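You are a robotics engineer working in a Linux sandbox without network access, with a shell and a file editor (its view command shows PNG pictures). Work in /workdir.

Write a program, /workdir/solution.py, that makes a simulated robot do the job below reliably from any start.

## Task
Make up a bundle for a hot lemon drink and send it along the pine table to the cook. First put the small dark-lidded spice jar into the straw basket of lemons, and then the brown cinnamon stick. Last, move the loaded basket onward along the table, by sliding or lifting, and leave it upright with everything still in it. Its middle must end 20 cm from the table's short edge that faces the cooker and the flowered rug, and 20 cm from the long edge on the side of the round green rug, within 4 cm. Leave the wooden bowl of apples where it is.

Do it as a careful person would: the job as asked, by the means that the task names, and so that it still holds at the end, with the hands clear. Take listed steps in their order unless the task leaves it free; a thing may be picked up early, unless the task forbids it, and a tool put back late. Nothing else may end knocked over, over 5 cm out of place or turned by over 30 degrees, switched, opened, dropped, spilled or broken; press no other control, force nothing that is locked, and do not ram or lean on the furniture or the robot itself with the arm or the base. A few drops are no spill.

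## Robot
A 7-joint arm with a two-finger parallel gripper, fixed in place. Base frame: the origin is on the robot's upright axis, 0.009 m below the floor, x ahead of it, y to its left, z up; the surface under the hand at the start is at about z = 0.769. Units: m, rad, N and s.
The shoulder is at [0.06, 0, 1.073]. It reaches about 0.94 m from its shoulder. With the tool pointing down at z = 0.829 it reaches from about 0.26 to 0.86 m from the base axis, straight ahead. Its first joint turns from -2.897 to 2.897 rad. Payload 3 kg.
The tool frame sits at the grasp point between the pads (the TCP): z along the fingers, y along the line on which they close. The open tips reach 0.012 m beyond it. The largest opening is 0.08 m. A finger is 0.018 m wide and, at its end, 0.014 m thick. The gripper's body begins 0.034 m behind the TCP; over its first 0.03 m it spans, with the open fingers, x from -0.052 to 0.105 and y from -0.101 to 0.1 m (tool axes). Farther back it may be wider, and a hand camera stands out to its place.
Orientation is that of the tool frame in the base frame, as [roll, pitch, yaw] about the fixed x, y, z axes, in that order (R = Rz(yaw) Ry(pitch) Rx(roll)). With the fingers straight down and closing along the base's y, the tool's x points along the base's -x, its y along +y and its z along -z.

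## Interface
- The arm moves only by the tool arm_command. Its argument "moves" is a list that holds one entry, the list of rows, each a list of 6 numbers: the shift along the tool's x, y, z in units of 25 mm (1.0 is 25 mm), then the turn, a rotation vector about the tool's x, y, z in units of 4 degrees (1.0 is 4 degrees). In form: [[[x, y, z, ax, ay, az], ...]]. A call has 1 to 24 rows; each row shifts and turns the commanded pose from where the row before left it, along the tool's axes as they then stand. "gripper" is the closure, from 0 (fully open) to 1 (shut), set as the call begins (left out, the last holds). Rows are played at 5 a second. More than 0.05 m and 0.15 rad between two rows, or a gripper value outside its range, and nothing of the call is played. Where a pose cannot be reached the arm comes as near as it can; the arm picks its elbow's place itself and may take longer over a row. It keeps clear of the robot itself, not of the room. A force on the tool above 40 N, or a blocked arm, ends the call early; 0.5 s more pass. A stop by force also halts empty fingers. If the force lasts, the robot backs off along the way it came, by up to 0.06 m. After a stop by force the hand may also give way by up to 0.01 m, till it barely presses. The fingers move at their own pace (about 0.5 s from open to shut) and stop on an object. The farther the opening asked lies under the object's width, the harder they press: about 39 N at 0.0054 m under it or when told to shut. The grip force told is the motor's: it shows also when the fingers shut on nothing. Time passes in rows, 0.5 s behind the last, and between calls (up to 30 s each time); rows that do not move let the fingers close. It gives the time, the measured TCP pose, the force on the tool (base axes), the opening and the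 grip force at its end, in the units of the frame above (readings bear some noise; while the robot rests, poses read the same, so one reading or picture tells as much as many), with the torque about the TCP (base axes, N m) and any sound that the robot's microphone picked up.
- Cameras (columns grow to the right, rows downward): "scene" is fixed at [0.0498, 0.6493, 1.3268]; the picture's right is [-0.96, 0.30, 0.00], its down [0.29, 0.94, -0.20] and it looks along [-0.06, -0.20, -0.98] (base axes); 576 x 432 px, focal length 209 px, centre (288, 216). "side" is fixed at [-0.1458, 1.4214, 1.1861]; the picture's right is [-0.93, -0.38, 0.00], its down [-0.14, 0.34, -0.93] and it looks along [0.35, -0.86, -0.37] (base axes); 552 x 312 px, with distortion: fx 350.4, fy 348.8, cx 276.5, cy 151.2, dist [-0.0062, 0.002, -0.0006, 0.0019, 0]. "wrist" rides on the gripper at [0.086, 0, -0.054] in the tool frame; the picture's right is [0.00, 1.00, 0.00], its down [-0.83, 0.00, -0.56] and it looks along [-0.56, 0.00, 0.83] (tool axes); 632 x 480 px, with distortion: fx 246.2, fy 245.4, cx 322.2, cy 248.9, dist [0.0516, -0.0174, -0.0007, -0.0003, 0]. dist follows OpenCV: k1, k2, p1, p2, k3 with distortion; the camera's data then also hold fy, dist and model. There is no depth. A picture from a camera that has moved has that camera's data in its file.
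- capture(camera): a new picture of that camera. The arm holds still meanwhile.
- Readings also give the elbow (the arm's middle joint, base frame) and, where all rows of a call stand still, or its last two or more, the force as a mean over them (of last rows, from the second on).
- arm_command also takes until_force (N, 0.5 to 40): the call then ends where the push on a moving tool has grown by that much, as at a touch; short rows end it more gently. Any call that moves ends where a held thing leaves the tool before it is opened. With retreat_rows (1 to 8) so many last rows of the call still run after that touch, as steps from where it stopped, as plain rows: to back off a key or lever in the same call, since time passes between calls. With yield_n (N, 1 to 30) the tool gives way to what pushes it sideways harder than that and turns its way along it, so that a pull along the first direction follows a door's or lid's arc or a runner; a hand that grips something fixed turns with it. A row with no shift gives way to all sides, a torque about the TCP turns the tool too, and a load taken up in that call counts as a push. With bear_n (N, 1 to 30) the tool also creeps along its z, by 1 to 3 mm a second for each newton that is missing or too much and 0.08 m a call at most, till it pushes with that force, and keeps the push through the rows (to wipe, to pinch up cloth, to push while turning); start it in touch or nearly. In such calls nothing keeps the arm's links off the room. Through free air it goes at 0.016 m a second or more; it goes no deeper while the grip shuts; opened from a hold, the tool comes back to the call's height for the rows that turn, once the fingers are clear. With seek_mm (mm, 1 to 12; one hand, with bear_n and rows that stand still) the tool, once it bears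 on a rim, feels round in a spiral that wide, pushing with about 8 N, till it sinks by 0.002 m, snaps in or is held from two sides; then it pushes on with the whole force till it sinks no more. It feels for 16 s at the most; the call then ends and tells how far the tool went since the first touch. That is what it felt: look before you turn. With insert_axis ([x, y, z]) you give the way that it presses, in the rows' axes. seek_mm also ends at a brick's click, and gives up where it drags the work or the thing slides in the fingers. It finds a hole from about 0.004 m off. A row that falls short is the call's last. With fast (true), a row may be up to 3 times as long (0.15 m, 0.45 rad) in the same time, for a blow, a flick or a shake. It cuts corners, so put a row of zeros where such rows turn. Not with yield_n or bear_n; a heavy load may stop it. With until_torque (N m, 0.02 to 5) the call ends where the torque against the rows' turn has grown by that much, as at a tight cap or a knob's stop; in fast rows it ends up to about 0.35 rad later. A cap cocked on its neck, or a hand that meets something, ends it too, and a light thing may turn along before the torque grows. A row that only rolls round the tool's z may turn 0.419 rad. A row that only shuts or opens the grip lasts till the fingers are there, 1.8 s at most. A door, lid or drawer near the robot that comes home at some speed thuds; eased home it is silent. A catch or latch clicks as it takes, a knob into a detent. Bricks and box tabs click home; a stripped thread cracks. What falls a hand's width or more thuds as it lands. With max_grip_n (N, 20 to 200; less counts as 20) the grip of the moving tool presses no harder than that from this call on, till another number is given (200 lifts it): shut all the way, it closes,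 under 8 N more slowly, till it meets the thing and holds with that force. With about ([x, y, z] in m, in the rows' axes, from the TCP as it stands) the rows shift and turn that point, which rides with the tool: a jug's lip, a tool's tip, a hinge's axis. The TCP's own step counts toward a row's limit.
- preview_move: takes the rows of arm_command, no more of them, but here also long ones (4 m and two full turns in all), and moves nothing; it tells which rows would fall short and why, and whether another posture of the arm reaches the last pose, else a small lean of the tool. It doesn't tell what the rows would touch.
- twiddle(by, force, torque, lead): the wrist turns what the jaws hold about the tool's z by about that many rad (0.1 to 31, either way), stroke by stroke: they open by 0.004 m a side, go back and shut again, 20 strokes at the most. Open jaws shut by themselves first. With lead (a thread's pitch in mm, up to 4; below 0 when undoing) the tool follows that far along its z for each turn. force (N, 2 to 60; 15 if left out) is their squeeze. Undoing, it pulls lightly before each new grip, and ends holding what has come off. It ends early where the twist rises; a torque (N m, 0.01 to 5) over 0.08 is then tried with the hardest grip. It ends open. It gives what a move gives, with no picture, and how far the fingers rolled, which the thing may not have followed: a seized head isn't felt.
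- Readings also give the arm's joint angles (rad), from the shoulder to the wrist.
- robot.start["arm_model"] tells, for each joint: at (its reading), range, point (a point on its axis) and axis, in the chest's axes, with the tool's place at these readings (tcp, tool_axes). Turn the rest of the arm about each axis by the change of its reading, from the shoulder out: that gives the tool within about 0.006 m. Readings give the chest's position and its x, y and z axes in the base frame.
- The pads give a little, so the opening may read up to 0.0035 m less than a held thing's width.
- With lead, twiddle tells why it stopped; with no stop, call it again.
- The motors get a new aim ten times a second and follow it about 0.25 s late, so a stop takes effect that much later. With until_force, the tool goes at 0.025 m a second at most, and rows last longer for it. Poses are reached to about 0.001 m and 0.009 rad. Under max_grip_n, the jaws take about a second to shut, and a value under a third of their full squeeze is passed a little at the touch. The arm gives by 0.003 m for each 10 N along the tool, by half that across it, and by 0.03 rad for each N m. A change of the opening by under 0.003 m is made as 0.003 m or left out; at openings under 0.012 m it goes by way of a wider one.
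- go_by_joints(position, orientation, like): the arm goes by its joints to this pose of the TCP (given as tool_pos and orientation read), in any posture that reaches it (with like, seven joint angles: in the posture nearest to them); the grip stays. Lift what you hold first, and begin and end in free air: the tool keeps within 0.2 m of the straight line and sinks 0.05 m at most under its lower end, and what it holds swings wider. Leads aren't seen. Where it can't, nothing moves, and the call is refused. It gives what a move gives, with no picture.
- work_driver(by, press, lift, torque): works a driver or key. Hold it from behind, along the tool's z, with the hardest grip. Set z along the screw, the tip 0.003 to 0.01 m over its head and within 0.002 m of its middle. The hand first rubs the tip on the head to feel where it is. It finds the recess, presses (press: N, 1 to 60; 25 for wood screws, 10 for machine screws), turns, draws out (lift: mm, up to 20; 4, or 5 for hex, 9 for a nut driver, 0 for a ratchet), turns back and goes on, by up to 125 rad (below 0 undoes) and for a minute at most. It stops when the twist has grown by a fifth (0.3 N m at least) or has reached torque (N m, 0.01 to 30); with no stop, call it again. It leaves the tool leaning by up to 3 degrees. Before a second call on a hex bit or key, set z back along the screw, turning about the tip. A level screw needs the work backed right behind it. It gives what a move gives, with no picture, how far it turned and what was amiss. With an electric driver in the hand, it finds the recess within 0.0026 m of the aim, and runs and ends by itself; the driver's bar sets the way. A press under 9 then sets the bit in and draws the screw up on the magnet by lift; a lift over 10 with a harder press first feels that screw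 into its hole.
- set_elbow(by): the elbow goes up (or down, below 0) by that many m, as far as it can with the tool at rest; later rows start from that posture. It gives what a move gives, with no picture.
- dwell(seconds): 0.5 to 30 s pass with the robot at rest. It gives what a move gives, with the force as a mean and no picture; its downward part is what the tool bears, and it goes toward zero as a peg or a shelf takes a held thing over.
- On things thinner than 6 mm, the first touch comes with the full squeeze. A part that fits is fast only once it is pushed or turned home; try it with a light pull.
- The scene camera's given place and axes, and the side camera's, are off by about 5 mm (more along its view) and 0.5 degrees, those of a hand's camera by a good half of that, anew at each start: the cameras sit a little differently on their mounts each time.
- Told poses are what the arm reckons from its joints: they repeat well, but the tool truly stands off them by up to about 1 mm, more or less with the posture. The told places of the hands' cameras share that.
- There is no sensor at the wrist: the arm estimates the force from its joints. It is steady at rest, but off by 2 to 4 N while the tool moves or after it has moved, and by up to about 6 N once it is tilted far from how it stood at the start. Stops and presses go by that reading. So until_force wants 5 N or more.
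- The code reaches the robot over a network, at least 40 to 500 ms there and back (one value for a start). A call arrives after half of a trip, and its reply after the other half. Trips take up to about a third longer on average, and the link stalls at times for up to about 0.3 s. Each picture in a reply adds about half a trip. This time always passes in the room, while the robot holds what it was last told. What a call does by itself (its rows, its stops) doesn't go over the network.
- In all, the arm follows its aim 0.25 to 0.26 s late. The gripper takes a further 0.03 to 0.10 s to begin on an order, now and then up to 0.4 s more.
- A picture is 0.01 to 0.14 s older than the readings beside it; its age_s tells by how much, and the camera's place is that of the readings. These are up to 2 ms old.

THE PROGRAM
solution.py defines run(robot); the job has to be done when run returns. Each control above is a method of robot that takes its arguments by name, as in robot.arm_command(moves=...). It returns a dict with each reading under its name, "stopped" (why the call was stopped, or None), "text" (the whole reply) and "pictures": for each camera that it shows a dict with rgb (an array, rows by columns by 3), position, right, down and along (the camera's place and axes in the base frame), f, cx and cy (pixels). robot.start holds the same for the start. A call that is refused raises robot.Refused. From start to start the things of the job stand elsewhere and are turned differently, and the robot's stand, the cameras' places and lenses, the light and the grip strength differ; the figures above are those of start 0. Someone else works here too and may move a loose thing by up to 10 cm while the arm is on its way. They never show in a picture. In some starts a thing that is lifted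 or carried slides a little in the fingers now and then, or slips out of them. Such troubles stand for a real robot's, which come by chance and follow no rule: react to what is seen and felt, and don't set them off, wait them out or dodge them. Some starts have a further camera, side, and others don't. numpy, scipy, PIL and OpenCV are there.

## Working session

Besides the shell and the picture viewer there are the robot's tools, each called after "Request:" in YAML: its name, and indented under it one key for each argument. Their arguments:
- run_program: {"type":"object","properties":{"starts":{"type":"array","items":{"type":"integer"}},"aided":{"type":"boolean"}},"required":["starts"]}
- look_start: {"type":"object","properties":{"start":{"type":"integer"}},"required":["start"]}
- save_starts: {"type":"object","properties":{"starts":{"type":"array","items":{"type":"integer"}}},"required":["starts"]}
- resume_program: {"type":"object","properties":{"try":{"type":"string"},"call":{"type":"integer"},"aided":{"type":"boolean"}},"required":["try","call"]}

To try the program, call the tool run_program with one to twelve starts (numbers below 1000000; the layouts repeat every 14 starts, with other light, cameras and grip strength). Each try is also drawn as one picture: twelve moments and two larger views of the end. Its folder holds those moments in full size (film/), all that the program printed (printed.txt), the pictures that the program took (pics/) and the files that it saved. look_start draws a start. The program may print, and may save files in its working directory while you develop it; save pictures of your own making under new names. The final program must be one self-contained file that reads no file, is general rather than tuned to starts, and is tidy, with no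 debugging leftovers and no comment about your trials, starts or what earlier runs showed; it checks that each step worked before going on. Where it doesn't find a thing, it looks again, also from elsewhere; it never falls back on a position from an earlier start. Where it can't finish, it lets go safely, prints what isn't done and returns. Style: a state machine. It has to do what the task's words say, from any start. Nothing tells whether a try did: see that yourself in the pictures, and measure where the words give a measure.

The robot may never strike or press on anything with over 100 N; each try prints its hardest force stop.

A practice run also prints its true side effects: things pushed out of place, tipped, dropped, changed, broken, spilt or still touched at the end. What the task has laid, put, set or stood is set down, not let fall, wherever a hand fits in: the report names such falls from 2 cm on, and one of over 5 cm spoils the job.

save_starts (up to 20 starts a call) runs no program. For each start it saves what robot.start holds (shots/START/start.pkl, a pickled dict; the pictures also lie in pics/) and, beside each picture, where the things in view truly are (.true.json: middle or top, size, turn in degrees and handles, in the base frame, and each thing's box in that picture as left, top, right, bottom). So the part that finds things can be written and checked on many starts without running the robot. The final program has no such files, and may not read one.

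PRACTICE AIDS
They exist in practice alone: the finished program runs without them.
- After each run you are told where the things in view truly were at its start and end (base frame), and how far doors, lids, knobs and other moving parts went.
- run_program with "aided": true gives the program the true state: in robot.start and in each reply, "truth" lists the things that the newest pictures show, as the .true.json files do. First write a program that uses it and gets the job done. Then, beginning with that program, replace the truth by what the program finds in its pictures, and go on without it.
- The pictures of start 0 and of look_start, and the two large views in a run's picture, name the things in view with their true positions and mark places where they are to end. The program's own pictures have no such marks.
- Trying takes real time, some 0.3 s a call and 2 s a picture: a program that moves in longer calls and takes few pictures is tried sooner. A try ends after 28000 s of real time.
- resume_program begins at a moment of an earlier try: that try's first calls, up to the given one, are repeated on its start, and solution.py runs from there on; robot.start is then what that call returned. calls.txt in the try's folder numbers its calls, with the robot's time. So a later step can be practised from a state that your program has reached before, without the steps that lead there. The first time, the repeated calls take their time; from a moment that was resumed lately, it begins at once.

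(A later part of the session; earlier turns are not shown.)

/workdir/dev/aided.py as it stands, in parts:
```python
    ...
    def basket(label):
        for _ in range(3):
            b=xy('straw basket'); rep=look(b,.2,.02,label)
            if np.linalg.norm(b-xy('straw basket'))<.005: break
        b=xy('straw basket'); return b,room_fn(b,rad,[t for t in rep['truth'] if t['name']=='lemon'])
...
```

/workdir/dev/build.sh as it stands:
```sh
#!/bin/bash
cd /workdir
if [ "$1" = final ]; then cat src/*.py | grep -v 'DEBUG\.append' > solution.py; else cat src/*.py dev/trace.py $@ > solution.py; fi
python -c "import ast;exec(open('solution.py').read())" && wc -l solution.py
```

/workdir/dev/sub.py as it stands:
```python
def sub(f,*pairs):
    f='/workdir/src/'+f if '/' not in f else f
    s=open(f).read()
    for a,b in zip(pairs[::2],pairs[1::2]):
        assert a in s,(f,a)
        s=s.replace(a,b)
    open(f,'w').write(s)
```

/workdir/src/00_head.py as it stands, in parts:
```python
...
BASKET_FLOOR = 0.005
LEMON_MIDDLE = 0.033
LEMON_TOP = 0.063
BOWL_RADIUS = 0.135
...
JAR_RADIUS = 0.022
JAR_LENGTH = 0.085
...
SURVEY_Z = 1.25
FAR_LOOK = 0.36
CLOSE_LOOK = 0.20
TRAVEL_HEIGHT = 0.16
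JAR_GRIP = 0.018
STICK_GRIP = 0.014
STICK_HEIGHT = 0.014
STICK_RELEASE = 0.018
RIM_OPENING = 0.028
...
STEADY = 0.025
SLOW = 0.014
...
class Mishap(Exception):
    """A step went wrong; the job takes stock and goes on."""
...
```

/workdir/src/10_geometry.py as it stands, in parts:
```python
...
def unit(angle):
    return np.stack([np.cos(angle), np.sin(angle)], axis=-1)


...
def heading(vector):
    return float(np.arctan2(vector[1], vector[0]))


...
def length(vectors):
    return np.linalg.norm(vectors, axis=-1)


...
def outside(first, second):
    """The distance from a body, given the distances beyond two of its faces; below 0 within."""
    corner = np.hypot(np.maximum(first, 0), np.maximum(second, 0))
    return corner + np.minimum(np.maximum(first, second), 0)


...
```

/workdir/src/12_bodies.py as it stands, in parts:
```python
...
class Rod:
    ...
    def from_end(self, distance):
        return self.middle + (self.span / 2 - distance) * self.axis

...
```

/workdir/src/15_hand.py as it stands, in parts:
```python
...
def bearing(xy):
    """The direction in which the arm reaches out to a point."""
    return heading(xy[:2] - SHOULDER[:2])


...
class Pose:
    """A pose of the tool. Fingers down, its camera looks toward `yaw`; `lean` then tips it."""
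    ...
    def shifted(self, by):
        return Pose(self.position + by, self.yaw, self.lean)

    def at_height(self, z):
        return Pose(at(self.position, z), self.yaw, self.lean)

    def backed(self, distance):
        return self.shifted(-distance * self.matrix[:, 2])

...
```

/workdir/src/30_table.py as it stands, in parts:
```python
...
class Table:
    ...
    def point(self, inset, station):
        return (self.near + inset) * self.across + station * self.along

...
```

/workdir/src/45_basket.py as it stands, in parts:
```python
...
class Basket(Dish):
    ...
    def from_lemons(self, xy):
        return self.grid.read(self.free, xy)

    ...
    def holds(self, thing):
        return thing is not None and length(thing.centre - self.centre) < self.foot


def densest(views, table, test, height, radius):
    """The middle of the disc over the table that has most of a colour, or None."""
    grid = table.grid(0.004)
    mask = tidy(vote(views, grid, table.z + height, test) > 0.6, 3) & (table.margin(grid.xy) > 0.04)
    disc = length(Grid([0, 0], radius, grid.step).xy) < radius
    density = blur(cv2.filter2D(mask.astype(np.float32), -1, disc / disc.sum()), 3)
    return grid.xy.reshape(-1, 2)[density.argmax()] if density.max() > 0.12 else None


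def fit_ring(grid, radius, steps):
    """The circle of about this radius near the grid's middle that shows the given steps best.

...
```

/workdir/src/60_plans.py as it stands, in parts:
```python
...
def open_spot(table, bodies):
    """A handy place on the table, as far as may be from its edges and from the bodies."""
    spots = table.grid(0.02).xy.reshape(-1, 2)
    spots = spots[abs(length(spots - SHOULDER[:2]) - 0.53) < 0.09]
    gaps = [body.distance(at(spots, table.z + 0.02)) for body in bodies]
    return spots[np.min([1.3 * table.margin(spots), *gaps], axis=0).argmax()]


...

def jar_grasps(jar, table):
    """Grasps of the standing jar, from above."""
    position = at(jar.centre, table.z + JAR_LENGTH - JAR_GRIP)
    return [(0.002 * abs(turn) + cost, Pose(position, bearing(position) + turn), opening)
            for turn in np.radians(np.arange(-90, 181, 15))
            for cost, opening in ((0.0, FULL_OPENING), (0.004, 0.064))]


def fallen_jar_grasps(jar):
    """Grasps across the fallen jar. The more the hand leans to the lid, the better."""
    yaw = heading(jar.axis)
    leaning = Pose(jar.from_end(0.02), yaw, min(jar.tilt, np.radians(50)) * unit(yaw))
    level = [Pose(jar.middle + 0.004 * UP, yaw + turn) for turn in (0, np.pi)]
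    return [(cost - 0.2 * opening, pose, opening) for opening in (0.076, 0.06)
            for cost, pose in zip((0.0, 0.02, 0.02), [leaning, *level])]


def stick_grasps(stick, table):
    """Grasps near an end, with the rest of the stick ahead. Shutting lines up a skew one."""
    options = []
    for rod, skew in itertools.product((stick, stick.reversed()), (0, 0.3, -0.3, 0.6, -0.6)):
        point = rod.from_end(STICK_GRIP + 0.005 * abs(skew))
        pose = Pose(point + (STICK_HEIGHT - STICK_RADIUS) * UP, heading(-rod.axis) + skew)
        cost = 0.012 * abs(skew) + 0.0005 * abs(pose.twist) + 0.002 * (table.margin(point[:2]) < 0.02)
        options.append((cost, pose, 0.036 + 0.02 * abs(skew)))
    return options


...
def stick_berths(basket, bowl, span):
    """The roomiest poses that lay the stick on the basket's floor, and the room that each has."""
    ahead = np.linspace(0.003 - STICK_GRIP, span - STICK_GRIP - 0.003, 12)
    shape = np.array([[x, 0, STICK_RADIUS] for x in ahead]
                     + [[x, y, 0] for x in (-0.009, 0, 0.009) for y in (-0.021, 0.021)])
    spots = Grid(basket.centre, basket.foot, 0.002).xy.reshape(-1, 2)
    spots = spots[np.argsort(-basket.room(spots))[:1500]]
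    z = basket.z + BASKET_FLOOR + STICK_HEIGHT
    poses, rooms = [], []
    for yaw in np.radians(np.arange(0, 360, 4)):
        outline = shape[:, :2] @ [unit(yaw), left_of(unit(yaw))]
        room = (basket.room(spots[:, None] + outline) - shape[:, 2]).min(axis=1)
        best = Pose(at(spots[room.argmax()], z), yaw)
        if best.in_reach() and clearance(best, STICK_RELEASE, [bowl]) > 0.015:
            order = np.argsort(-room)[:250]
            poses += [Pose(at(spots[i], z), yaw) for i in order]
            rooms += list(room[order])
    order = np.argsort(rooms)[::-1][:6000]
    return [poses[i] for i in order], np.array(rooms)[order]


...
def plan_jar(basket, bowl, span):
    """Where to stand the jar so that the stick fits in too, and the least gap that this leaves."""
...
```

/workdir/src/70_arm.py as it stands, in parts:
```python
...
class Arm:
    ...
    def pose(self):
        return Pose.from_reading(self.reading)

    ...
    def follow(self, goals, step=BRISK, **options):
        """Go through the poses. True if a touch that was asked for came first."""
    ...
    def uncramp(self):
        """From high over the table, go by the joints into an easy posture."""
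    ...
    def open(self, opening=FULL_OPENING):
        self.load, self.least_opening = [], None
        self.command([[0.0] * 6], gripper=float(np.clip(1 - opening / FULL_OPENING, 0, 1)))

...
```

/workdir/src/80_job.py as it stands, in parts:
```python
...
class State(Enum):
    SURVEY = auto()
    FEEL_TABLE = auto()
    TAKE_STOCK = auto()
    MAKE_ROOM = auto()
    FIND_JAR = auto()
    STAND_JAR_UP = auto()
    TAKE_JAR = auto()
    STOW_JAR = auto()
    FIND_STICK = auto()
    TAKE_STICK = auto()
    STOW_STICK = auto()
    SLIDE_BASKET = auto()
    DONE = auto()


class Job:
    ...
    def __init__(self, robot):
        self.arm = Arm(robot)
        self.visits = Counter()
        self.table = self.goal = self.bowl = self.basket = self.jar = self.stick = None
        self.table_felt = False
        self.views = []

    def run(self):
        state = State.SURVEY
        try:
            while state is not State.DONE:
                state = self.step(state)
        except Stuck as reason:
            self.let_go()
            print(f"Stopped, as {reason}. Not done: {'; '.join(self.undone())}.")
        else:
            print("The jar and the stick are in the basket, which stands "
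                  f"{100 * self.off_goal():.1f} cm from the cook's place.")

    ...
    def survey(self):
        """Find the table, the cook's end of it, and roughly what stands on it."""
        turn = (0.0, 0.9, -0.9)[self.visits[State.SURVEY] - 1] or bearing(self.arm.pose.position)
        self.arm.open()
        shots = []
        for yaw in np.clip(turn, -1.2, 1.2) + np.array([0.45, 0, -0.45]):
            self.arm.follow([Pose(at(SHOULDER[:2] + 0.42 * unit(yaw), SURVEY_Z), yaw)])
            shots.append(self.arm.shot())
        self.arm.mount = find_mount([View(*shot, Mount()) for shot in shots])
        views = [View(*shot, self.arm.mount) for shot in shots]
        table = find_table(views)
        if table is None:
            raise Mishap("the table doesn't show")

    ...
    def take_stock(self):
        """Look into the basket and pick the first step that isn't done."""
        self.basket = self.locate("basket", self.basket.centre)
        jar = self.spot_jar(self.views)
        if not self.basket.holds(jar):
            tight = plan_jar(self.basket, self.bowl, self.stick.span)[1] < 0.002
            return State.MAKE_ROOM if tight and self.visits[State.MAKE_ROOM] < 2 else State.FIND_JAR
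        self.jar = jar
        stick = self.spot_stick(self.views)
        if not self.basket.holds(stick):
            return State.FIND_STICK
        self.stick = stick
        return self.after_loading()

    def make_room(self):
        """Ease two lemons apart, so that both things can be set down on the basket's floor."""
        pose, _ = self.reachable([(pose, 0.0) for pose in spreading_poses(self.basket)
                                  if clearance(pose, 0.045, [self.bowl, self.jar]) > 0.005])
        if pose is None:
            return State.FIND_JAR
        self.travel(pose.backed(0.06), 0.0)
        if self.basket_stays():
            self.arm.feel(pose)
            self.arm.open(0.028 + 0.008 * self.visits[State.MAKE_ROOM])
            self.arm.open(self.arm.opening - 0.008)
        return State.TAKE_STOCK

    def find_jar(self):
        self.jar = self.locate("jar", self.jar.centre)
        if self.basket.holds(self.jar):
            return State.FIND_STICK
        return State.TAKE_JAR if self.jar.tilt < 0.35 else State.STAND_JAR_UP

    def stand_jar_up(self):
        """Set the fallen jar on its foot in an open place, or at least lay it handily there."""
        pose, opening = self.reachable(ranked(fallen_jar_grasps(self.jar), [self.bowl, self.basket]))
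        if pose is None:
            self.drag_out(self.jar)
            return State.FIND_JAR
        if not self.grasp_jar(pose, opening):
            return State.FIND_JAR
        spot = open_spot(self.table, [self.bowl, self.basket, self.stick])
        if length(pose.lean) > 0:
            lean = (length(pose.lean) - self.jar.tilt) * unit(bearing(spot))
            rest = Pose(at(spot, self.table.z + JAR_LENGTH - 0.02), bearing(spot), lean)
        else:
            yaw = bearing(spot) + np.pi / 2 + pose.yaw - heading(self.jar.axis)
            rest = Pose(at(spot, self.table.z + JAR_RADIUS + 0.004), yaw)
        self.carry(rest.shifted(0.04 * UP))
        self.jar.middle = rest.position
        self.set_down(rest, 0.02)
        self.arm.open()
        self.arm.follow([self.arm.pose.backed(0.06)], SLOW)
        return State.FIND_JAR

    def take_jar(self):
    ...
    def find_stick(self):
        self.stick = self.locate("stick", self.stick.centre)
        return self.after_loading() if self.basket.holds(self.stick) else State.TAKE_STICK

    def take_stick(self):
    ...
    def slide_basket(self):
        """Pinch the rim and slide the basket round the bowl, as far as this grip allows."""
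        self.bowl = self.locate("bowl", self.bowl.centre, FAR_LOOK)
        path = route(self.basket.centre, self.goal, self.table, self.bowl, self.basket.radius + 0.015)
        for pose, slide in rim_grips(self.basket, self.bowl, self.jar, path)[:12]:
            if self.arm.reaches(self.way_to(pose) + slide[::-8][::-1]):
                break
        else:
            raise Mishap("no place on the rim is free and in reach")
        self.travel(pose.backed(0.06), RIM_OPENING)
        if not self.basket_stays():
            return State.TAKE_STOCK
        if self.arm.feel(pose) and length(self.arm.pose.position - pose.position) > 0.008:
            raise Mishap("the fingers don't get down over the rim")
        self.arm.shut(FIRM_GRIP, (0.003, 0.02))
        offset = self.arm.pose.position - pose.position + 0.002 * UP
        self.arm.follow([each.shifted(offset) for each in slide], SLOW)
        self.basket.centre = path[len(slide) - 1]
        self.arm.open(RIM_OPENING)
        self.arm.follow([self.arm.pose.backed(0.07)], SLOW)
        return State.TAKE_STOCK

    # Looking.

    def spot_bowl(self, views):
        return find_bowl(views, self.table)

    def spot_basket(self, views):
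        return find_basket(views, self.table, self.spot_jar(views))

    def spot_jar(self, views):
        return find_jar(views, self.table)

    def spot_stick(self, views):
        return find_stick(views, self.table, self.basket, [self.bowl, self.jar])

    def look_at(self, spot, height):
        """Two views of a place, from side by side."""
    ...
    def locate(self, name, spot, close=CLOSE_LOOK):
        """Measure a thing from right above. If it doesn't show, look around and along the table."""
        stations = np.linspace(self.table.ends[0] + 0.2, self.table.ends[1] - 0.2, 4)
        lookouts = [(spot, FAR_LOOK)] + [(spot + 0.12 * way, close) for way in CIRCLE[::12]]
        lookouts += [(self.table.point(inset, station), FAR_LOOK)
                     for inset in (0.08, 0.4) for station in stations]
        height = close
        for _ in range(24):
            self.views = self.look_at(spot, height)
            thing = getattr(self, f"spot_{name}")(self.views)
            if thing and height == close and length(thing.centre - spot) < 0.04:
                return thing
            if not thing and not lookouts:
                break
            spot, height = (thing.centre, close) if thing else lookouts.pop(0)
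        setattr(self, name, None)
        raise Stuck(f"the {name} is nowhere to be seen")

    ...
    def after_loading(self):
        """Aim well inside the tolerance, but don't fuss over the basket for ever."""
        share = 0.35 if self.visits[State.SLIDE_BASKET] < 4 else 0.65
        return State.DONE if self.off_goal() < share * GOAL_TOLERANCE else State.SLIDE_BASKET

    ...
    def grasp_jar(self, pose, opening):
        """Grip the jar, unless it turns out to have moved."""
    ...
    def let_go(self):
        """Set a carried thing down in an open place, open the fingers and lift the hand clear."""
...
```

```bash
cd /workdir && python - <<'E'
import sys; sys.path.insert(0,'dev')
from sub import sub
sub('00_head.py','LEMON_MIDDLE = 0.033\n','LEMON_RADIUS = 0.028\nLEMON_MIDDLE = 0.033\n',
 'JAR_GRIP = 0.018\n','JAR_GRIP = 0.018\nUPRIGHT_TILT = 0.35\n')
sub('45_basket.py','''        return thing is not None and length(thing.centre - self.centre) < self.foot
''','''        return thing is not None and length(thing.centre - self.centre) < self.foot

    def seats(self, thing):
        """Whether a thing is right down in the basket and not perched on the lemons."""
        return self.holds(thing) and thing.middle[2] < self.z + self.rim + 0.01

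    def distance(self, points):
        """To the wall or a lemon; as the lemons give way, they count as a little smaller."""
        height, aside = points[..., 2] - self.z, length(points[..., :2] - self.centre)
        wall = outside(height - self.rim, np.maximum(aside - self.radius, self.foot - aside))
        lemons = np.hypot(np.maximum(self.from_lemons(points[..., :2]) + LEMON_RADIUS, 0),
                          np.maximum(height - LEMON_MIDDLE, 0)) - 0.8 * LEMON_RADIUS
        return np.minimum(wall, np.maximum(lemons, aside - self.radius))
''')
sub('60_plans.py','''    order = np.argsort(rooms)[::-1][:6000]
''','''    if not poses:
        raise Mishap("the hand can't get into the basket")
    order = np.argsort(rooms)[::-1][:6000]
''',
'''    leaning = Pose(jar.from_end(0.02), yaw,''','''    leaning = Pose(jar.from_end(JAR_GRIP), yaw,''',
'''def stick_grasps(''','''def jar_rests(jar, grasp, spot):
    """Poses that stand the held jar on a point or, from a level grasp, lay it handily there."""
    if grasp.lean.any():
        return [Pose(spot + (JAR_LENGTH - JAR_GRIP) * UP, yaw,
                     (length(grasp.lean) - jar.tilt) * unit(yaw))
                for yaw in bearing(spot) + np.radians([150, 120, 180, -100])]
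    yaw = bearing(spot) + grasp.yaw - heading(jar.axis)
    return [Pose(spot + (JAR_RADIUS + 0.004) * UP, yaw + turn) for turn in (0, -0.5, -1.0, 1.0)]


def stick_grasps(''',
'''def jar_grasps(jar, table):
    """Grasps of the standing jar, from above."""
    position = at(jar.centre, table.z + JAR_LENGTH - JAR_GRIP)
''','''def jar_grasps(jar, table):
    """Grasps of the standing jar, from above."""
    position = at(jar.centre, table.z + JAR_LENGTH - JAR_GRIP)
    if jar.from_end(JAR_GRIP)[2] > position[2] + 0.01:
        position = jar.from_end(JAR_GRIP)
''')
sub('80_job.py',
'''    DONE = auto()''','''    RECOVER = auto()
    DONE = auto()''',
'''        self.visits = Counter()
''','''        self.visits, self.reseatings = Counter(), Counter()
''',
'''            self.let_go()
            return State.TAKE_STOCK if self.table_felt else state
''','''            return State.RECOVER if self.table_felt else State.SURVEY
''',
'''        self.arm.open()
        shots = []
''','''        self.arm.follow([self.arm.pose.at_height(SURVEY_Z)], gripper=0.0)
        shots = []
''',
'''        jar = self.spot_jar(self.views)
        if not self.basket.holds(jar):
            tight = plan_jar(self.basket, self.bowl, self.stick.span)[1] < 0.002
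            return State.MAKE_ROOM if tight and self.visits[State.MAKE_ROOM] < 2 else State.FIND_JAR
        self.jar = jar
        stick = self.spot_stick(self.views)
        if not self.basket.holds(stick):
            return State.FIND_STICK
        self.stick = stick
        return self.after_loading()
''','''        jar = self.spot_jar(self.views)
        if not self.basket.holds(jar):
            tight = plan_jar(self.basket, self.bowl, self.stick.span)[1] < 0.002
            return State.MAKE_ROOM if tight and self.visits[State.MAKE_ROOM] < 2 else State.FIND_JAR
        self.jar = jar
        if not self.jar_stowed():
            return State.FIND_JAR
        stick = self.spot_stick(self.views)
        if not self.basket.holds(stick):
            return State.FIND_STICK
        self.stick = stick
        return self.after_loading() if self.stick_stowed() else State.FIND_STICK
''',
'''        if self.basket.holds(self.jar):
            return State.FIND_STICK
        return State.TAKE_JAR if self.jar.tilt < 0.35 else State.STAND_JAR_UP
''','''        if self.jar_stowed():
            return State.FIND_STICK
        self.reseatings["jar"] += self.basket.holds(self.jar)
        return State.TAKE_JAR if self.jar.tilt < UPRIGHT_TILT else State.STAND_JAR_UP
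''',
'''        if not self.grasp_jar(pose, opening):
            return State.FIND_JAR
        spot = open_spot(self.table, [self.bowl, self.basket, self.stick])
        if length(pose.lean) > 0:
            lean = (length(pose.lean) - self.jar.tilt) * unit(bearing(spot))
            rest = Pose(at(spot, self.table.z + JAR_LENGTH - 0.02), bearing(spot), lean)
        else:
            yaw = bearing(spot) + np.pi / 2 + pose.yaw - heading(self.jar.axis)
            rest = Pose(at(spot, self.table.z + JAR_RADIUS + 0.004), yaw)
''','''        spot = at(open_spot(self.table, [self.bowl, self.basket, self.stick]), self.table.z)
        rest = max(jar_rests(self.jar, pose, spot), key=Pose.in_reach)
        if not self.grasp_jar(pose, opening):
            return State.FIND_JAR
''',
'''        self.arm.follow([self.arm.pose.backed(0.06)], SLOW)
        return State.FIND_JAR
''','''        self.arm.follow([self.arm.pose.backed(0.06)], SLOW)
        return State.TAKE_STOCK
''',
'''        return self.after_loading() if self.basket.holds(self.stick) else State.TAKE_STICK
''','''        if self.stick_stowed():
            return self.after_loading()
        self.reseatings["stick"] += self.basket.holds(self.stick)
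        return State.TAKE_STICK
''',
'''        self.arm.follow([each.shifted(offset) for each in slide], SLOW)
        self.basket.centre = path[len(slide) - 1]
        self.arm.open(RIM_OPENING)
        self.arm.follow([self.arm.pose.backed(0.07)], SLOW)
        return State.TAKE_STOCK
''','''        try:
            self.arm.follow([each.shifted(offset) for each in slide], SLOW)
        finally:
            self.basket.centre = self.basket.centre + (self.arm.pose.position - pose.position)[:2]
        self.arm.open(RIM_OPENING)
        self.arm.follow([self.arm.pose.backed(0.07)], SLOW)
        return State.TAKE_STOCK

    def recover(self):
        self.let_go()
        if self.arm.cramped:
            with contextlib.suppress(Mishap):
                self.arm.follow([self.arm.pose.at_height(self.table.z + FAR_LOOK)], STEADY)
            if self.arm.pose.position[2] > self.table.z + CLOSE_LOOK:
                self.arm.uncramp()
        return State.TAKE_STOCK
''',
'''        if pose is None:
            raise Mishap("the hand can't get at the thing")''','''        if pose is None or self.basket.holds(rod):
            raise Mishap("the hand can't get at the thing")''',
'''        height = close
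        for _ in range(24):
            self.views = self.look_at(spot, height)
            thing = getattr(self, f"spot_{name}")(self.views)
            if thing and height == close and length(thing.centre - spot) < 0.04:
                return thing
            if not thing and not lookouts:
                break
            spot, height = (thing.centre, close) if thing else lookouts.pop(0)
''','''        height, checked = close, []
        while lookouts and len(checked) < 16:
            self.views = self.look_at(spot, height)
            thing = getattr(self, f"spot_{name}")(self.views)
            if height == close:
                if thing and length(thing.centre - spot) < 0.04:
                    return thing
                checked.append(spot)
            fresh = thing and all(length(thing.centre - each) > 0.02 for each in checked)
            spot, height = (thing.centre, close) if fresh else lookouts.pop(0)
''',
'''        lookouts = [(spot, FAR_LOOK)] + [(spot + 0.12 * way, close) for way in CIRCLE[::12]]
        lookouts += [(self.table.point(inset, station), FAR_LOOK)
                     for inset in (0.08, 0.4) for station in stations]
''','''        near, far = ([(self.table.point(inset, station), FAR_LOOK) for station in stations]
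                     for inset in (0.08, 0.4))
        around = [(spot + 0.12 * way, close) for way in CIRCLE[::12]]
        lookouts = [(spot, FAR_LOOK), *near, *around, *far, (spot, close)]
''')
E
dev/build.sh
```

```text
1606 solution.py
```

Request:
run_program:
  starts: [0,8,1,3,4,5,6,7,9,10,11,12]
  aided: true

```text
start 0: the program crashed; ended at 135 s after 86 calls; force stops 1, the hardest at 40 N; side effects: none; picture: runs/009_start0/film.png
truly, at the start (base frame, m): cloves jar middle [0.349, 0.284, 0.812], turned 106.0 degrees; straw basket middle [0.554, 0.555, 0.796], turned 45.0 degrees; cinnamon quill middle [0.038, 0.572, 0.775], turned -116.0 degrees; pine table top [0.25, 0.489, 0.769], turned 45.0 degrees; red apple middle [0.29, 0.714, 0.836], turned -175.0 degrees; red apple middle [0.376, 0.683, 0.838], turned -45.0 degrees; teak fruit bowl middle [0.341, 0.718, 0.813], turned 45.0 degrees
truly, at the end (base frame, m): cloves jar middle [0.349, 0.284, 0.812], turned 106.0 degrees; straw basket middle [0.554, 0.555, 0.796], turned 45.0 degrees; cinnamon quill middle [0.038, 0.572, 0.775], turned -116.0 degrees; pine table top [0.25, 0.489, 0.769], turned 45.0 degrees; lemon middle [0.483, 0.546, 0.801], turned -135.0 degrees; lemon middle [0.567, 0.49, 0.801], turned -24.0 degrees; lemon middle [0.506, 0.602, 0.802], turned -168.0 degrees; red apple middle [0.376, 0.683, 0.838], turned -45.0 degrees; lemon middle [0.621, 0.547, 0.803], turned 48.0 degrees; red apple middle [0.29, 0.714, 0.836], turned -175.0 degrees
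FEEL_TABLE: stopped in row 5: the force on the tool passed its limit at 40 N (the readings are from after the stop); the commanded pose is now the measured one.
Traceback (most recent call last):
  File "solution.py", line 1605, in run
    try: _run(_Spy(robot))
         ~~~~^^^^^^^^^^^^^
  File "solution.py", line 1561, in run
    Job(robot).run()
    ~~~~~~~~~~~~~~^^
  File "solution.py", line 1213, in run
    state = self.step(state)
  File "solution.py", line 1586, in _st
    log('STATE',state.name,self.arm.reading['time_s']); return _step(self,state)
                                                               ~~~~~^^^^^^^^^^^^
  File "solution.py", line 1226, in step
    return getattr(self, state.name.lower())()
           ~~~~~~~~~~~~~~~~~~~~~~~~~~~~~~~~~^^
  File "solution.py", line 1317, in find_jar
    if self.jar_stowed():
       ^^^^^^^^^^^^^^^
AttributeError: 'Job' object has no attribute 'jar_stowed'

start 8: the program crashed; ended at 98 s after 61 calls; force stops 0; side effects: none; picture: runs/009_start8/film.png
truly, at the start (base frame, m): cloves jar middle [0.351, -0.285, 0.802], turned -174.0 degrees; straw basket middle [0.462, -0.58, 0.784], turned -45.0 degrees; cinnamon quill middle [0.206, -0.243, 0.766], turned -36.0 degrees; pine table top [0.397, -0.276, 0.76], turned -45.0 degrees
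truly, at the end (base frame, m): cloves jar middle [0.351, -0.285, 0.802], turned -174.0 degrees; straw basket middle [0.463, -0.58, 0.784], turned -45.0 degrees; cinnamon quill middle [0.206, -0.243, 0.766], turned -36.0 degrees; pine table top [0.397, -0.276, 0.76], turned -45.0 degrees; red apple middle [0.622, -0.317, 0.826], turned 95.0 degrees; red apple middle [0.591, -0.402, 0.828], turned -135.0 degrees; lemon middle [0.455, -0.511, 0.789], turned 136.0 degrees; teak fruit bowl middle [0.626, -0.367, 0.804], turned -45.0 degrees; lemon middle [0.508, -0.535, 0.79], turned 102.0 degrees; red apple middle [0.671, -0.388, 0.826], turned -25.0 degrees; lemon middle [0.401, -0.592, 0.79], turned -114.0 degrees; lemon middle [0.519, -0.606, 0.79], turned 30.0 degrees; lemon middle [0.454, -0.643, 0.792], turned -42.0 degrees
Traceback (most recent call last):
  File "solution.py", line 1605, in run
    try: _run(_Spy(robot))
         ~~~~^^^^^^^^^^^^^
  File "solution.py", line 1561, in run
    Job(robot).run()
    ~~~~~~~~~~~~~~^^
  File "solution.py", line 1213, in run
    state = self.step(state)
  File "solution.py", line 1586, in _st
    log('STATE',state.name,self.arm.reading['time_s']); return _step(self,state)
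                                                               ~~~~~^^^^^^^^^^^^
  File "solution.py", line 1226, in step
    return getattr(self, state.name.lower())()
           ~~~~~~~~~~~~~~~~~~~~~~~~~~~~~~~~~^^
  File "solution.py", line 1317, in find_jar
    if self.jar_stowed():
       ^^^^^^^^^^^^^^^
AttributeError: 'Job' object has no attribute 'jar_stowed'

start 1: the program crashed; ended at 71 s after 48 calls; force stops 0; side effects: none; picture: runs/009_start1/film.png
truly, at the start (base frame, m): cloves jar middle [0.409, 0.405, 0.797], turned 40.0 degrees; straw basket middle [0.596, 0.534, 0.781], turned 45.0 degrees; cinnamon quill middle [0.164, 0.495, 0.761], turned 131.0 degrees; pine table top [0.292, 0.47, 0.755], turned 45.0 degrees
truly, at the end (base frame, m): cloves jar middle [0.409, 0.405, 0.797], turned 40.0 degrees; straw basket middle [0.596, 0.534, 0.781], turned 45.0 degrees; cinnamon quill middle [0.164, 0.495, 0.761], turned 131.0 degrees; pine table top [0.292, 0.47, 0.755], turned 45.0 degrees; lemon middle [0.53, 0.516, 0.786], turned -116.0 degrees; red apple middle [0.42, 0.664, 0.824], turned -45.0 degrees; lemon middle [0.549, 0.578, 0.787], turned -168.0 degrees; lemon middle [0.614, 0.471, 0.786], turned -15.0 degrees; red apple middle [0.334, 0.695, 0.822], turned -175.0 degrees; teak fruit bowl middle [0.385, 0.699, 0.799], turned 45.0 degrees; lemon middle [0.662, 0.525, 0.788], turned 48.0 degrees; lemon middle [0.624, 0.593, 0.786], turned 120.0 degrees; red apple middle [0.406, 0.744, 0.822], turned 65.0 degrees
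Traceback (most recent call last):
  File "solution.py", line 1605, in run
    try: _run(_Spy(robot))
         ~~~~^^^^^^^^^^^^^
  File "solution.py", line 1561, in run
    Job(robot).run()
    ~~~~~~~~~~~~~~^^
  File "solution.py", line 1213, in run
    state = self.step(state)
  File "solution.py", line 1586, in _st
    log('STATE',state.name,self.arm.reading['time_s']); return _step(self,state)
                                                               ~~~~~^^^^^^^^^^^^
  File "solution.py", line 1226, in step
    return getattr(self, state.name.lower())()
           ~~~~~~~~~~~~~~~~~~~~~~~~~~~~~~~~~^^
  File "solution.py", line 1317, in find_jar
    if self.jar_stowed():
       ^^^^^^^^^^^^^^^
AttributeError: 'Job' object has no attribute 'jar_stowed'

start 3: the program crashed; ended at 112 s after 61 calls; force stops 0; side effects: none; picture: runs/009_start3/film.png
truly, at the start (base frame, m): cloves jar middle [0.58, 0.233, 0.799], turned 18.0 degrees; straw basket middle [0.566, 0.552, 0.781], turned 47.0 degrees; cinnamon quill middle [0.135, 0.406, 0.762], turned 147.0 degrees; pine table top [0.265, 0.473, 0.756], turned 47.0 degrees; red apple middle [0.296, 0.699, 0.823], turned -173.0 degrees
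truly, at the end (base frame, m): cloves jar middle [0.58, 0.233, 0.799], turned 18.0 degrees; straw basket middle [0.566, 0.552, 0.781], turned 47.0 degrees; cinnamon quill middle [0.135, 0.406, 0.762], turned 147.0 degrees; pine table top [0.265, 0.473, 0.756], turned 47.0 degrees; lemon middle [0.585, 0.491, 0.787], turned -11.0 degrees; lemon middle [0.502, 0.534, 0.786], turned -125.0 degrees; lemon middle [0.629, 0.546, 0.788], turned 50.0 degrees; lemon middle [0.518, 0.592, 0.787], turned -166.0 degrees; lemon middle [0.59, 0.61, 0.786], turned 122.0 degrees
Traceback (most recent call last):
  File "solution.py", line 1605, in run
    try: _run(_Spy(robot))
         ~~~~^^^^^^^^^^^^^
  File "solution.py", line 1561, in run
    Job(robot).run()
    ~~~~~~~~~~~~~~^^
  File "solution.py", line 1213, in run
    state = self.step(state)
  File "solution.py", line 1586, in _st
    log('STATE',state.name,self.arm.reading['time_s']); return _step(self,state)
                                                               ~~~~~^^^^^^^^^^^^
  File "solution.py", line 1226, in step
    return getattr(self, state.name.lower())()
           ~~~~~~~~~~~~~~~~~~~~~~~~~~~~~~~~~^^
  File "solution.py", line 1317, in find_jar
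    if self.jar_stowed():
       ^^^^^^^^^^^^^^^
AttributeError: 'Job' object has no attribute 'jar_stowed'

start 4: the program crashed; ended at 68 s after 48 calls; force stops 0; side effects: none; picture: runs/009_start4/film.png
truly, at the start (base frame, m): cloves jar middle [0.205, 0.317, 0.798], turned 121.0 degrees; straw basket middle [0.573, 0.487, 0.782], turned 44.0 degrees; cinnamon quill middle [0.241, 0.371, 0.762], turned -114.0 degrees; pine table top [0.268, 0.425, 0.756], turned 44.0 degrees; lemon middle [0.512, 0.455, 0.787], turned -97.0 degrees; lemon middle [0.585, 0.421, 0.788], turned -25.0 degrees; lemon middle [0.524, 0.533, 0.789], turned -169.0 degrees
truly, at the end (base frame, m): cloves jar middle [0.205, 0.317, 0.798], turned 121.0 degrees; straw basket middle [0.573, 0.487, 0.782], turned 44.0 degrees; cinnamon quill middle [0.241, 0.371, 0.762], turned -114.0 degrees; pine table top [0.268, 0.425, 0.756], turned 44.0 degrees; red apple middle [0.312, 0.65, 0.822], turned -176.0 degrees; red apple middle [0.397, 0.617, 0.824], turned -46.0 degrees; lemon middle [0.504, 0.468, 0.787], turned -114.0 degrees; teak fruit bowl middle [0.362, 0.653, 0.8], turned 44.0 degrees
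Traceback (most recent call last):
  File "solution.py", line 1605, in run
    try: _run(_Spy(robot))
         ~~~~^^^^^^^^^^^^^
  File "solution.py", line 1561, in run
    Job(robot).run()
    ~~~~~~~~~~~~~~^^
  File "solution.py", line 1213, in run
    state = self.step(state)
  File "solution.py", line 1586, in _st
    log('STATE',state.name,self.arm.reading['time_s']); return _step(self,state)
                                                               ~~~~~^^^^^^^^^^^^
  File "solution.py", line 1226, in step
    return getattr(self, state.name.lower())()
           ~~~~~~~~~~~~~~~~~~~~~~~~~~~~~~~~~^^
  File "solution.py", line 1317, in find_jar
    if self.jar_stowed():
       ^^^^^^^^^^^^^^^
AttributeError: 'Job' object has no attribute 'jar_stowed'

start 5: the program crashed; ended at 95 s after 62 calls; force stops 0; side effects: none; picture: runs/009_start5/film.png
truly, at the start (base frame, m): cloves jar middle [0.616, -0.104, 0.795], turned -22.0 degrees; straw basket middle [0.814, 0.094, 0.779], turned 7.0 degrees; cinnamon quill middle [0.555, 0.291, 0.759], turned 100.0 degrees; pine table top [0.533, 0.23, 0.752], turned 7.0 degrees; red apple middle [0.704, 0.382, 0.819], turned 147.0 degrees
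truly, at the end (base frame, m): cloves jar middle [0.616, -0.104, 0.795], turned -22.0 degrees; straw basket middle [0.814, 0.095, 0.779], turned 7.0 degrees; cinnamon quill middle [0.555, 0.291, 0.759], turned 100.0 degrees; pine table top [0.533, 0.23, 0.752], turned 7.0 degrees; lemon middle [0.783, 0.034, 0.785], turned -62.0 degrees; lemon middle [0.751, 0.128, 0.784], turned -166.0 degrees; lemon middle [0.862, 0.046, 0.787], turned 10.0 degrees; lemon middle [0.804, 0.161, 0.786], turned 155.0 degrees; lemon middle [0.874, 0.125, 0.785], turned 82.0 degrees; red apple middle [0.753, 0.305, 0.821], turned -83.0 degrees
Traceback (most recent call last):
  File "solution.py", line 1605, in run
    try: _run(_Spy(robot))
         ~~~~^^^^^^^^^^^^^
  File "solution.py", line 1561, in run
    Job(robot).run()
    ~~~~~~~~~~~~~~^^
  File "solution.py", line 1213, in run
    state = self.step(state)
  File "solution.py", line 1586, in _st
    log('STATE',state.name,self.arm.reading['time_s']); return _step(self,state)
                                                               ~~~~~^^^^^^^^^^^^
  File "solution.py", line 1226, in step
    return getattr(self, state.name.lower())()
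           ~~~~~~~~~~~~~~~~~~~~~~~~~~~~~~~~~^^
  File "solution.py", line 1317, in find_jar
    if self.jar_stowed():
       ^^^^^^^^^^^^^^^
AttributeError: 'Job' object has no attribute 'jar_stowed'

start 6: the program crashed; ended at 89 s after 61 calls; force stops 0; side effects: none; picture: runs/009_start6/film.png
truly, at the start (base frame, m): cloves jar middle [0.45, -0.196, 0.811], turned 50.0 degrees; straw basket middle [0.727, -0.003, 0.794], turned -1.0 degrees; cinnamon quill middle [0.461, 0.016, 0.775], turned 130.0 degrees; pine table top [0.467, 0.167, 0.768], turned -1.0 degrees; lemon middle [0.691, -0.056, 0.8], turned -70.0 degrees; lemon middle [0.665, 0.016, 0.799], turned -142.0 degrees; lemon middle [0.767, -0.055, 0.801], turned 2.0 degrees; lemon middle [0.725, 0.061, 0.8], turned 146.0 degrees; lemon middle [0.788, 0.018, 0.799], turned 74.0 degrees
truly, at the end (base frame, m): cloves jar middle [0.45, -0.196, 0.811], turned 50.0 degrees; straw basket middle [0.727, -0.003, 0.794], turned -1.0 degrees; cinnamon quill middle [0.461, 0.016, 0.775], turned 130.0 degrees; pine table top [0.467, 0.167, 0.768], turned -1.0 degrees; lemon middle [0.693, -0.058, 0.8], turned -61.0 degrees; lemon middle [0.672, 0.041, 0.799], turned -179.0 degrees; lemon middle [0.767, -0.055, 0.801], turned 2.0 degrees; lemon middle [0.727, 0.062, 0.8], turned 147.0 degrees; lemon middle [0.788, 0.018, 0.799], turned 74.0 degrees
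Traceback (most recent call last):
  File "solution.py", line 1605, in run
    try: _run(_Spy(robot))
         ~~~~^^^^^^^^^^^^^
  File "solution.py", line 1561, in run
    Job(robot).run()
    ~~~~~~~~~~~~~~^^
  File "solution.py", line 1213, in run
    state = self.step(state)
  File "solution.py", line 1586, in _st
    log('STATE',state.name,self.arm.reading['time_s']); return _step(self,state)
                                                               ~~~~~^^^^^^^^^^^^
  File "solution.py", line 1226, in step
    return getattr(self, state.name.lower())()
           ~~~~~~~~~~~~~~~~~~~~~~~~~~~~~~~~~^^
  File "solution.py", line 1317, in find_jar
    if self.jar_stowed():
       ^^^^^^^^^^^^^^^
AttributeError: 'Job' object has no attribute 'jar_stowed'

start 7: the program crashed; ended at 84 s after 61 calls; force stops 0; side effects: none; picture: runs/009_start7/film.png
truly, at the start (base frame, m): cloves jar middle [0.549, 0.289, 0.799], turned -146.0 degrees; straw basket middle [0.57, 0.535, 0.783], turned 45.0 degrees; cinnamon quill middle [0.163, 0.583, 0.762], turned 120.0 degrees; pine table top [0.266, 0.47, 0.756], turned 45.0 degrees; red apple middle [0.308, 0.695, 0.823], turned -175.0 degrees
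truly, at the end (base frame, m): cloves jar middle [0.549, 0.289, 0.799], turned -146.0 degrees; straw basket middle [0.57, 0.535, 0.783], turned 45.0 degrees; cinnamon quill middle [0.163, 0.583, 0.762], turned 120.0 degrees; pine table top [0.266, 0.47, 0.756], turned 45.0 degrees; lemon middle [0.584, 0.469, 0.789], turned -22.0 degrees; lemon middle [0.498, 0.524, 0.788], turned -131.0 degrees; lemon middle [0.638, 0.526, 0.791], turned 48.0 degrees; lemon middle [0.522, 0.582, 0.789], turned -168.0 degrees; lemon middle [0.599, 0.596, 0.788], turned 120.0 degrees; red apple middle [0.394, 0.664, 0.825], turned -45.0 degrees; teak fruit bowl middle [0.358, 0.699, 0.8], turned 45.0 degrees
Traceback (most recent call last):
  File "solution.py", line 1605, in run
    try: _run(_Spy(robot))
         ~~~~^^^^^^^^^^^^^
  File "solution.py", line 1561, in run
    Job(robot).run()
    ~~~~~~~~~~~~~~^^
  File "solution.py", line 1213, in run
    state = self.step(state)
  File "solution.py", line 1586, in _st
    log('STATE',state.name,self.arm.reading['time_s']); return _step(self,state)
                                                               ~~~~~^^^^^^^^^^^^
  File "solution.py", line 1226, in step
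    return getattr(self, state.name.lower())()
           ~~~~~~~~~~~~~~~~~~~~~~~~~~~~~~~~~^^
  File "solution.py", line 1317, in find_jar
    if self.jar_stowed():
       ^^^^^^^^^^^^^^^
AttributeError: 'Job' object has no attribute 'jar_stowed'

start 9: the program crashed; ended at 92 s after 61 calls; force stops 0; side effects: none; picture: runs/009_start9/film.png
truly, at the start (base frame, m): cloves jar middle [0.495, 0.041, 0.809], turned -53.0 degrees; straw basket middle [0.724, -0.013, 0.793], turned 3.0 degrees; cinnamon quill middle [0.38, 0.343, 0.773], turned -81.0 degrees; pine table top [0.455, 0.144, 0.766], turned 3.0 degrees; red apple middle [0.637, 0.283, 0.833], turned 143.0 degrees; red apple middle [0.68, 0.202, 0.835], turned -87.0 degrees; teak fruit bowl middle [0.677, 0.252, 0.81], turned 3.0 degrees; red apple middle [0.723, 0.271, 0.833], turned 23.0 degrees
truly, at the end (base frame, m): cloves jar middle [0.495, 0.041, 0.809], turned -53.0 degrees; straw basket middle [0.724, -0.012, 0.793], turned 3.0 degrees; cinnamon quill middle [0.38, 0.343, 0.773], turned -81.0 degrees; pine table top [0.455, 0.144, 0.766], turned 3.0 degrees; lemon middle [0.664, 0.022, 0.798], turned -166.0 degrees; red apple middle [0.68, 0.202, 0.835], turned -87.0 degrees; red apple middle [0.637, 0.283, 0.833], turned 143.0 degrees; lemon middle [0.718, 0.054, 0.799], turned 150.0 degrees; lemon middle [0.696, -0.074, 0.799], turned -53.0 degrees; teak fruit bowl middle [0.677, 0.252, 0.81], turned 3.0 degrees; red apple middle [0.723, 0.271, 0.833], turned 23.0 degrees; lemon middle [0.786, 0.014, 0.798], turned 78.0 degrees; lemon middle [0.768, -0.065, 0.801], turned 6.0 degrees
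Traceback (most recent call last):
  File "solution.py", line 1605, in run
    try: _run(_Spy(robot))
         ~~~~^^^^^^^^^^^^^
  File "solution.py", line 1561, in run
    Job(robot).run()
    ~~~~~~~~~~~~~~^^
  File "solution.py", line 1213, in run
    state = self.step(state)
  File "solution.py", line 1586, in _st
    log('STATE',state.name,self.arm.reading['time_s']); return _step(self,state)
                                                               ~~~~~^^^^^^^^^^^^
  File "solution.py", line 1226, in step
    return getattr(self, state.name.lower())()
           ~~~~~~~~~~~~~~~~~~~~~~~~~~~~~~~~~^^
  File "solution.py", line 1317, in find_jar
    if self.jar_stowed():
       ^^^^^^^^^^^^^^^
AttributeError: 'Job' object has no attribute 'jar_stowed'

start 10: the program crashed; ended at 81 s after 61 calls; force stops 0; side effects: none; picture: runs/009_start10/film.png
truly, at the start (base frame, m): cloves jar middle [0.24, 0.449, 0.808], turned -21.0 degrees; straw basket middle [0.612, 0.462, 0.792], turned 38.0 degrees; cinnamon quill middle [0.226, 0.38, 0.771], turned -144.0 degrees; pine table top [0.302, 0.431, 0.766], turned 38.0 degrees; red apple middle [0.369, 0.651, 0.833], turned 178.0 degrees; red apple middle [0.45, 0.61, 0.834], turned -52.0 degrees; lemon middle [0.55, 0.437, 0.797], turned -103.0 degrees; teak fruit bowl middle [0.419, 0.649, 0.81], turned 38.0 degrees; red apple middle [0.445, 0.691, 0.833], turned 58.0 degrees
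truly, at the end (base frame, m): cloves jar middle [0.24, 0.449, 0.808], turned -21.0 degrees; straw basket middle [0.612, 0.462, 0.792], turned 38.0 degrees; cinnamon quill middle [0.226, 0.38, 0.771], turned -144.0 degrees; pine table top [0.302, 0.431, 0.766], turned 38.0 degrees; red apple middle [0.369, 0.651, 0.833], turned 178.0 degrees; red apple middle [0.45, 0.61, 0.834], turned -52.0 degrees; teak fruit bowl middle [0.419, 0.649, 0.81], turned 38.0 degrees; red apple middle [0.445, 0.691, 0.833], turned 58.0 degrees; lemon middle [0.543, 0.453, 0.797], turned -133.0 degrees; lemon middle [0.569, 0.512, 0.798], turned -175.0 degrees
Traceback (most recent call last):
  File "solution.py", line 1605, in run
    try: _run(_Spy(robot))
         ~~~~^^^^^^^^^^^^^
  File "solution.py", line 1561, in run
    Job(robot).run()
    ~~~~~~~~~~~~~~^^
  File "solution.py", line 1213, in run
    state = self.step(state)
  File "solution.py", line 1586, in _st
    log('STATE',state.name,self.arm.reading['time_s']); return _step(self,state)
                                                               ~~~~~^^^^^^^^^^^^
  File "solution.py", line 1226, in step
    return getattr(self, state.name.lower())()
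           ~~~~~~~~~~~~~~~~~~~~~~~~~~~~~~~~~^^
  File "solution.py", line 1317, in find_jar
    if self.jar_stowed():
       ^^^^^^^^^^^^^^^
AttributeError: 'Job' object has no attribute 'jar_stowed'

start 11: the program crashed; ended at 82 s after 61 calls; force stops 0; side effects: none; picture: runs/009_start11/film.png
truly, at the start (base frame, m): cloves jar middle [0.618, 0.285, 0.803], turned -69.0 degrees; straw basket middle [0.579, 0.548, 0.786], turned 48.0 degrees; cinnamon quill middle [0.323, 0.311, 0.767], turned -44.0 degrees; pine table top [0.28, 0.463, 0.76], turned 48.0 degrees; lemon middle [0.524, 0.513, 0.791], turned -93.0 degrees; lemon middle [0.596, 0.485, 0.792], turned -21.0 degrees; red apple middle [0.394, 0.665, 0.829], turned -42.0 degrees; lemon middle [0.529, 0.589, 0.792], turned -165.0 degrees; red apple middle [0.307, 0.691, 0.827], turned -172.0 degrees
truly, at the end (base frame, m): cloves jar middle [0.618, 0.285, 0.803], turned -69.0 degrees; straw basket middle [0.579, 0.548, 0.786], turned 48.0 degrees; cinnamon quill middle [0.323, 0.311, 0.767], turned -44.0 degrees; pine table top [0.28, 0.463, 0.76], turned 48.0 degrees; lemon middle [0.601, 0.486, 0.792], turned -9.0 degrees; lemon middle [0.513, 0.531, 0.791], turned -124.0 degrees; lemon middle [0.645, 0.543, 0.794], turned 51.0 degrees; lemon middle [0.529, 0.589, 0.792], turned -165.0 degrees; lemon middle [0.603, 0.608, 0.792], turned 123.0 degrees; red apple middle [0.394, 0.665, 0.829], turned -42.0 degrees
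Traceback (most recent call last):
  File "solution.py", line 1605, in run
    try: _run(_Spy(robot))
         ~~~~^^^^^^^^^^^^^
  File "solution.py", line 1561, in run
    Job(robot).run()
    ~~~~~~~~~~~~~~^^
  File "solution.py", line 1213, in run
    state = self.step(state)
  File "solution.py", line 1586, in _st
    log('STATE',state.name,self.arm.reading['time_s']); return _step(self,state)
                                                               ~~~~~^^^^^^^^^^^^
  File "solution.py", line 1226, in step
    return getattr(self, state.name.lower())()
           ~~~~~~~~~~~~~~~~~~~~~~~~~~~~~~~~~^^
  File "solution.py", line 1317, in find_jar
    if self.jar_stowed():
       ^^^^^^^^^^^^^^^
AttributeError: 'Job' object has no attribute 'jar_stowed'

start 12: the program crashed; ended at 123 s after 63 calls; force stops 0; side effects: none; picture: runs/009_start12/film.png
truly, at the start (base frame, m): cloves jar middle [0.461, -0.083, 0.808], turned -23.0 degrees; straw basket middle [0.745, 0.065, 0.791], turned 6.0 degrees; cinnamon quill middle [0.488, 0.159, 0.772], turned 130.0 degrees; pine table top [0.466, 0.203, 0.766], turned 6.0 degrees; red apple middle [0.639, 0.354, 0.832], turned 146.0 degrees; red apple middle [0.687, 0.276, 0.834], turned -84.0 degrees; teak fruit bowl middle [0.681, 0.325, 0.81], turned 6.0 degrees; red apple middle [0.726, 0.347, 0.832], turned 26.0 degrees; lemon middle [0.681, 0.076, 0.796], turned -135.0 degrees; lemon middle [0.735, 0.127, 0.797], turned 153.0 degrees
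truly, at the end (base frame, m): cloves jar middle [0.461, -0.083, 0.808], turned -23.0 degrees; straw basket middle [0.745, 0.065, 0.791], turned 6.0 degrees; cinnamon quill middle [0.488, 0.159, 0.772], turned 130.0 degrees; pine table top [0.466, 0.203, 0.766], turned 6.0 degrees; lemon middle [0.721, 0.005, 0.796], turned -52.0 degrees; lemon middle [0.686, 0.102, 0.796], turned -172.0 degrees; lemon middle [0.738, 0.129, 0.797], turned 155.0 degrees; lemon middle [0.789, 0.018, 0.798], turned 9.0 degrees; lemon middle [0.801, 0.093, 0.796], turned 81.0 degrees; red apple middle [0.687, 0.276, 0.834], turned -84.0 degrees
Traceback (most recent call last):
  File "solution.py", line 1605, in run
    try: _run(_Spy(robot))
         ~~~~^^^^^^^^^^^^^
  File "solution.py", line 1561, in run
    Job(robot).run()
    ~~~~~~~~~~~~~~^^
  File "solution.py", line 1213, in run
    state = self.step(state)
  File "solution.py", line 1586, in _st
    log('STATE',state.name,self.arm.reading['time_s']); return _step(self,state)
                                                               ~~~~~^^^^^^^^^^^^
  File "solution.py", line 1226, in step
    return getattr(self, state.name.lower())()
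           ~~~~~~~~~~~~~~~~~~~~~~~~~~~~~~~~~^^
  File "solution.py", line 1317, in find_jar
    if self.jar_stowed():
       ^^^^^^^^^^^^^^^
AttributeError: 'Job' object has no attribute 'jar_stowed'
```

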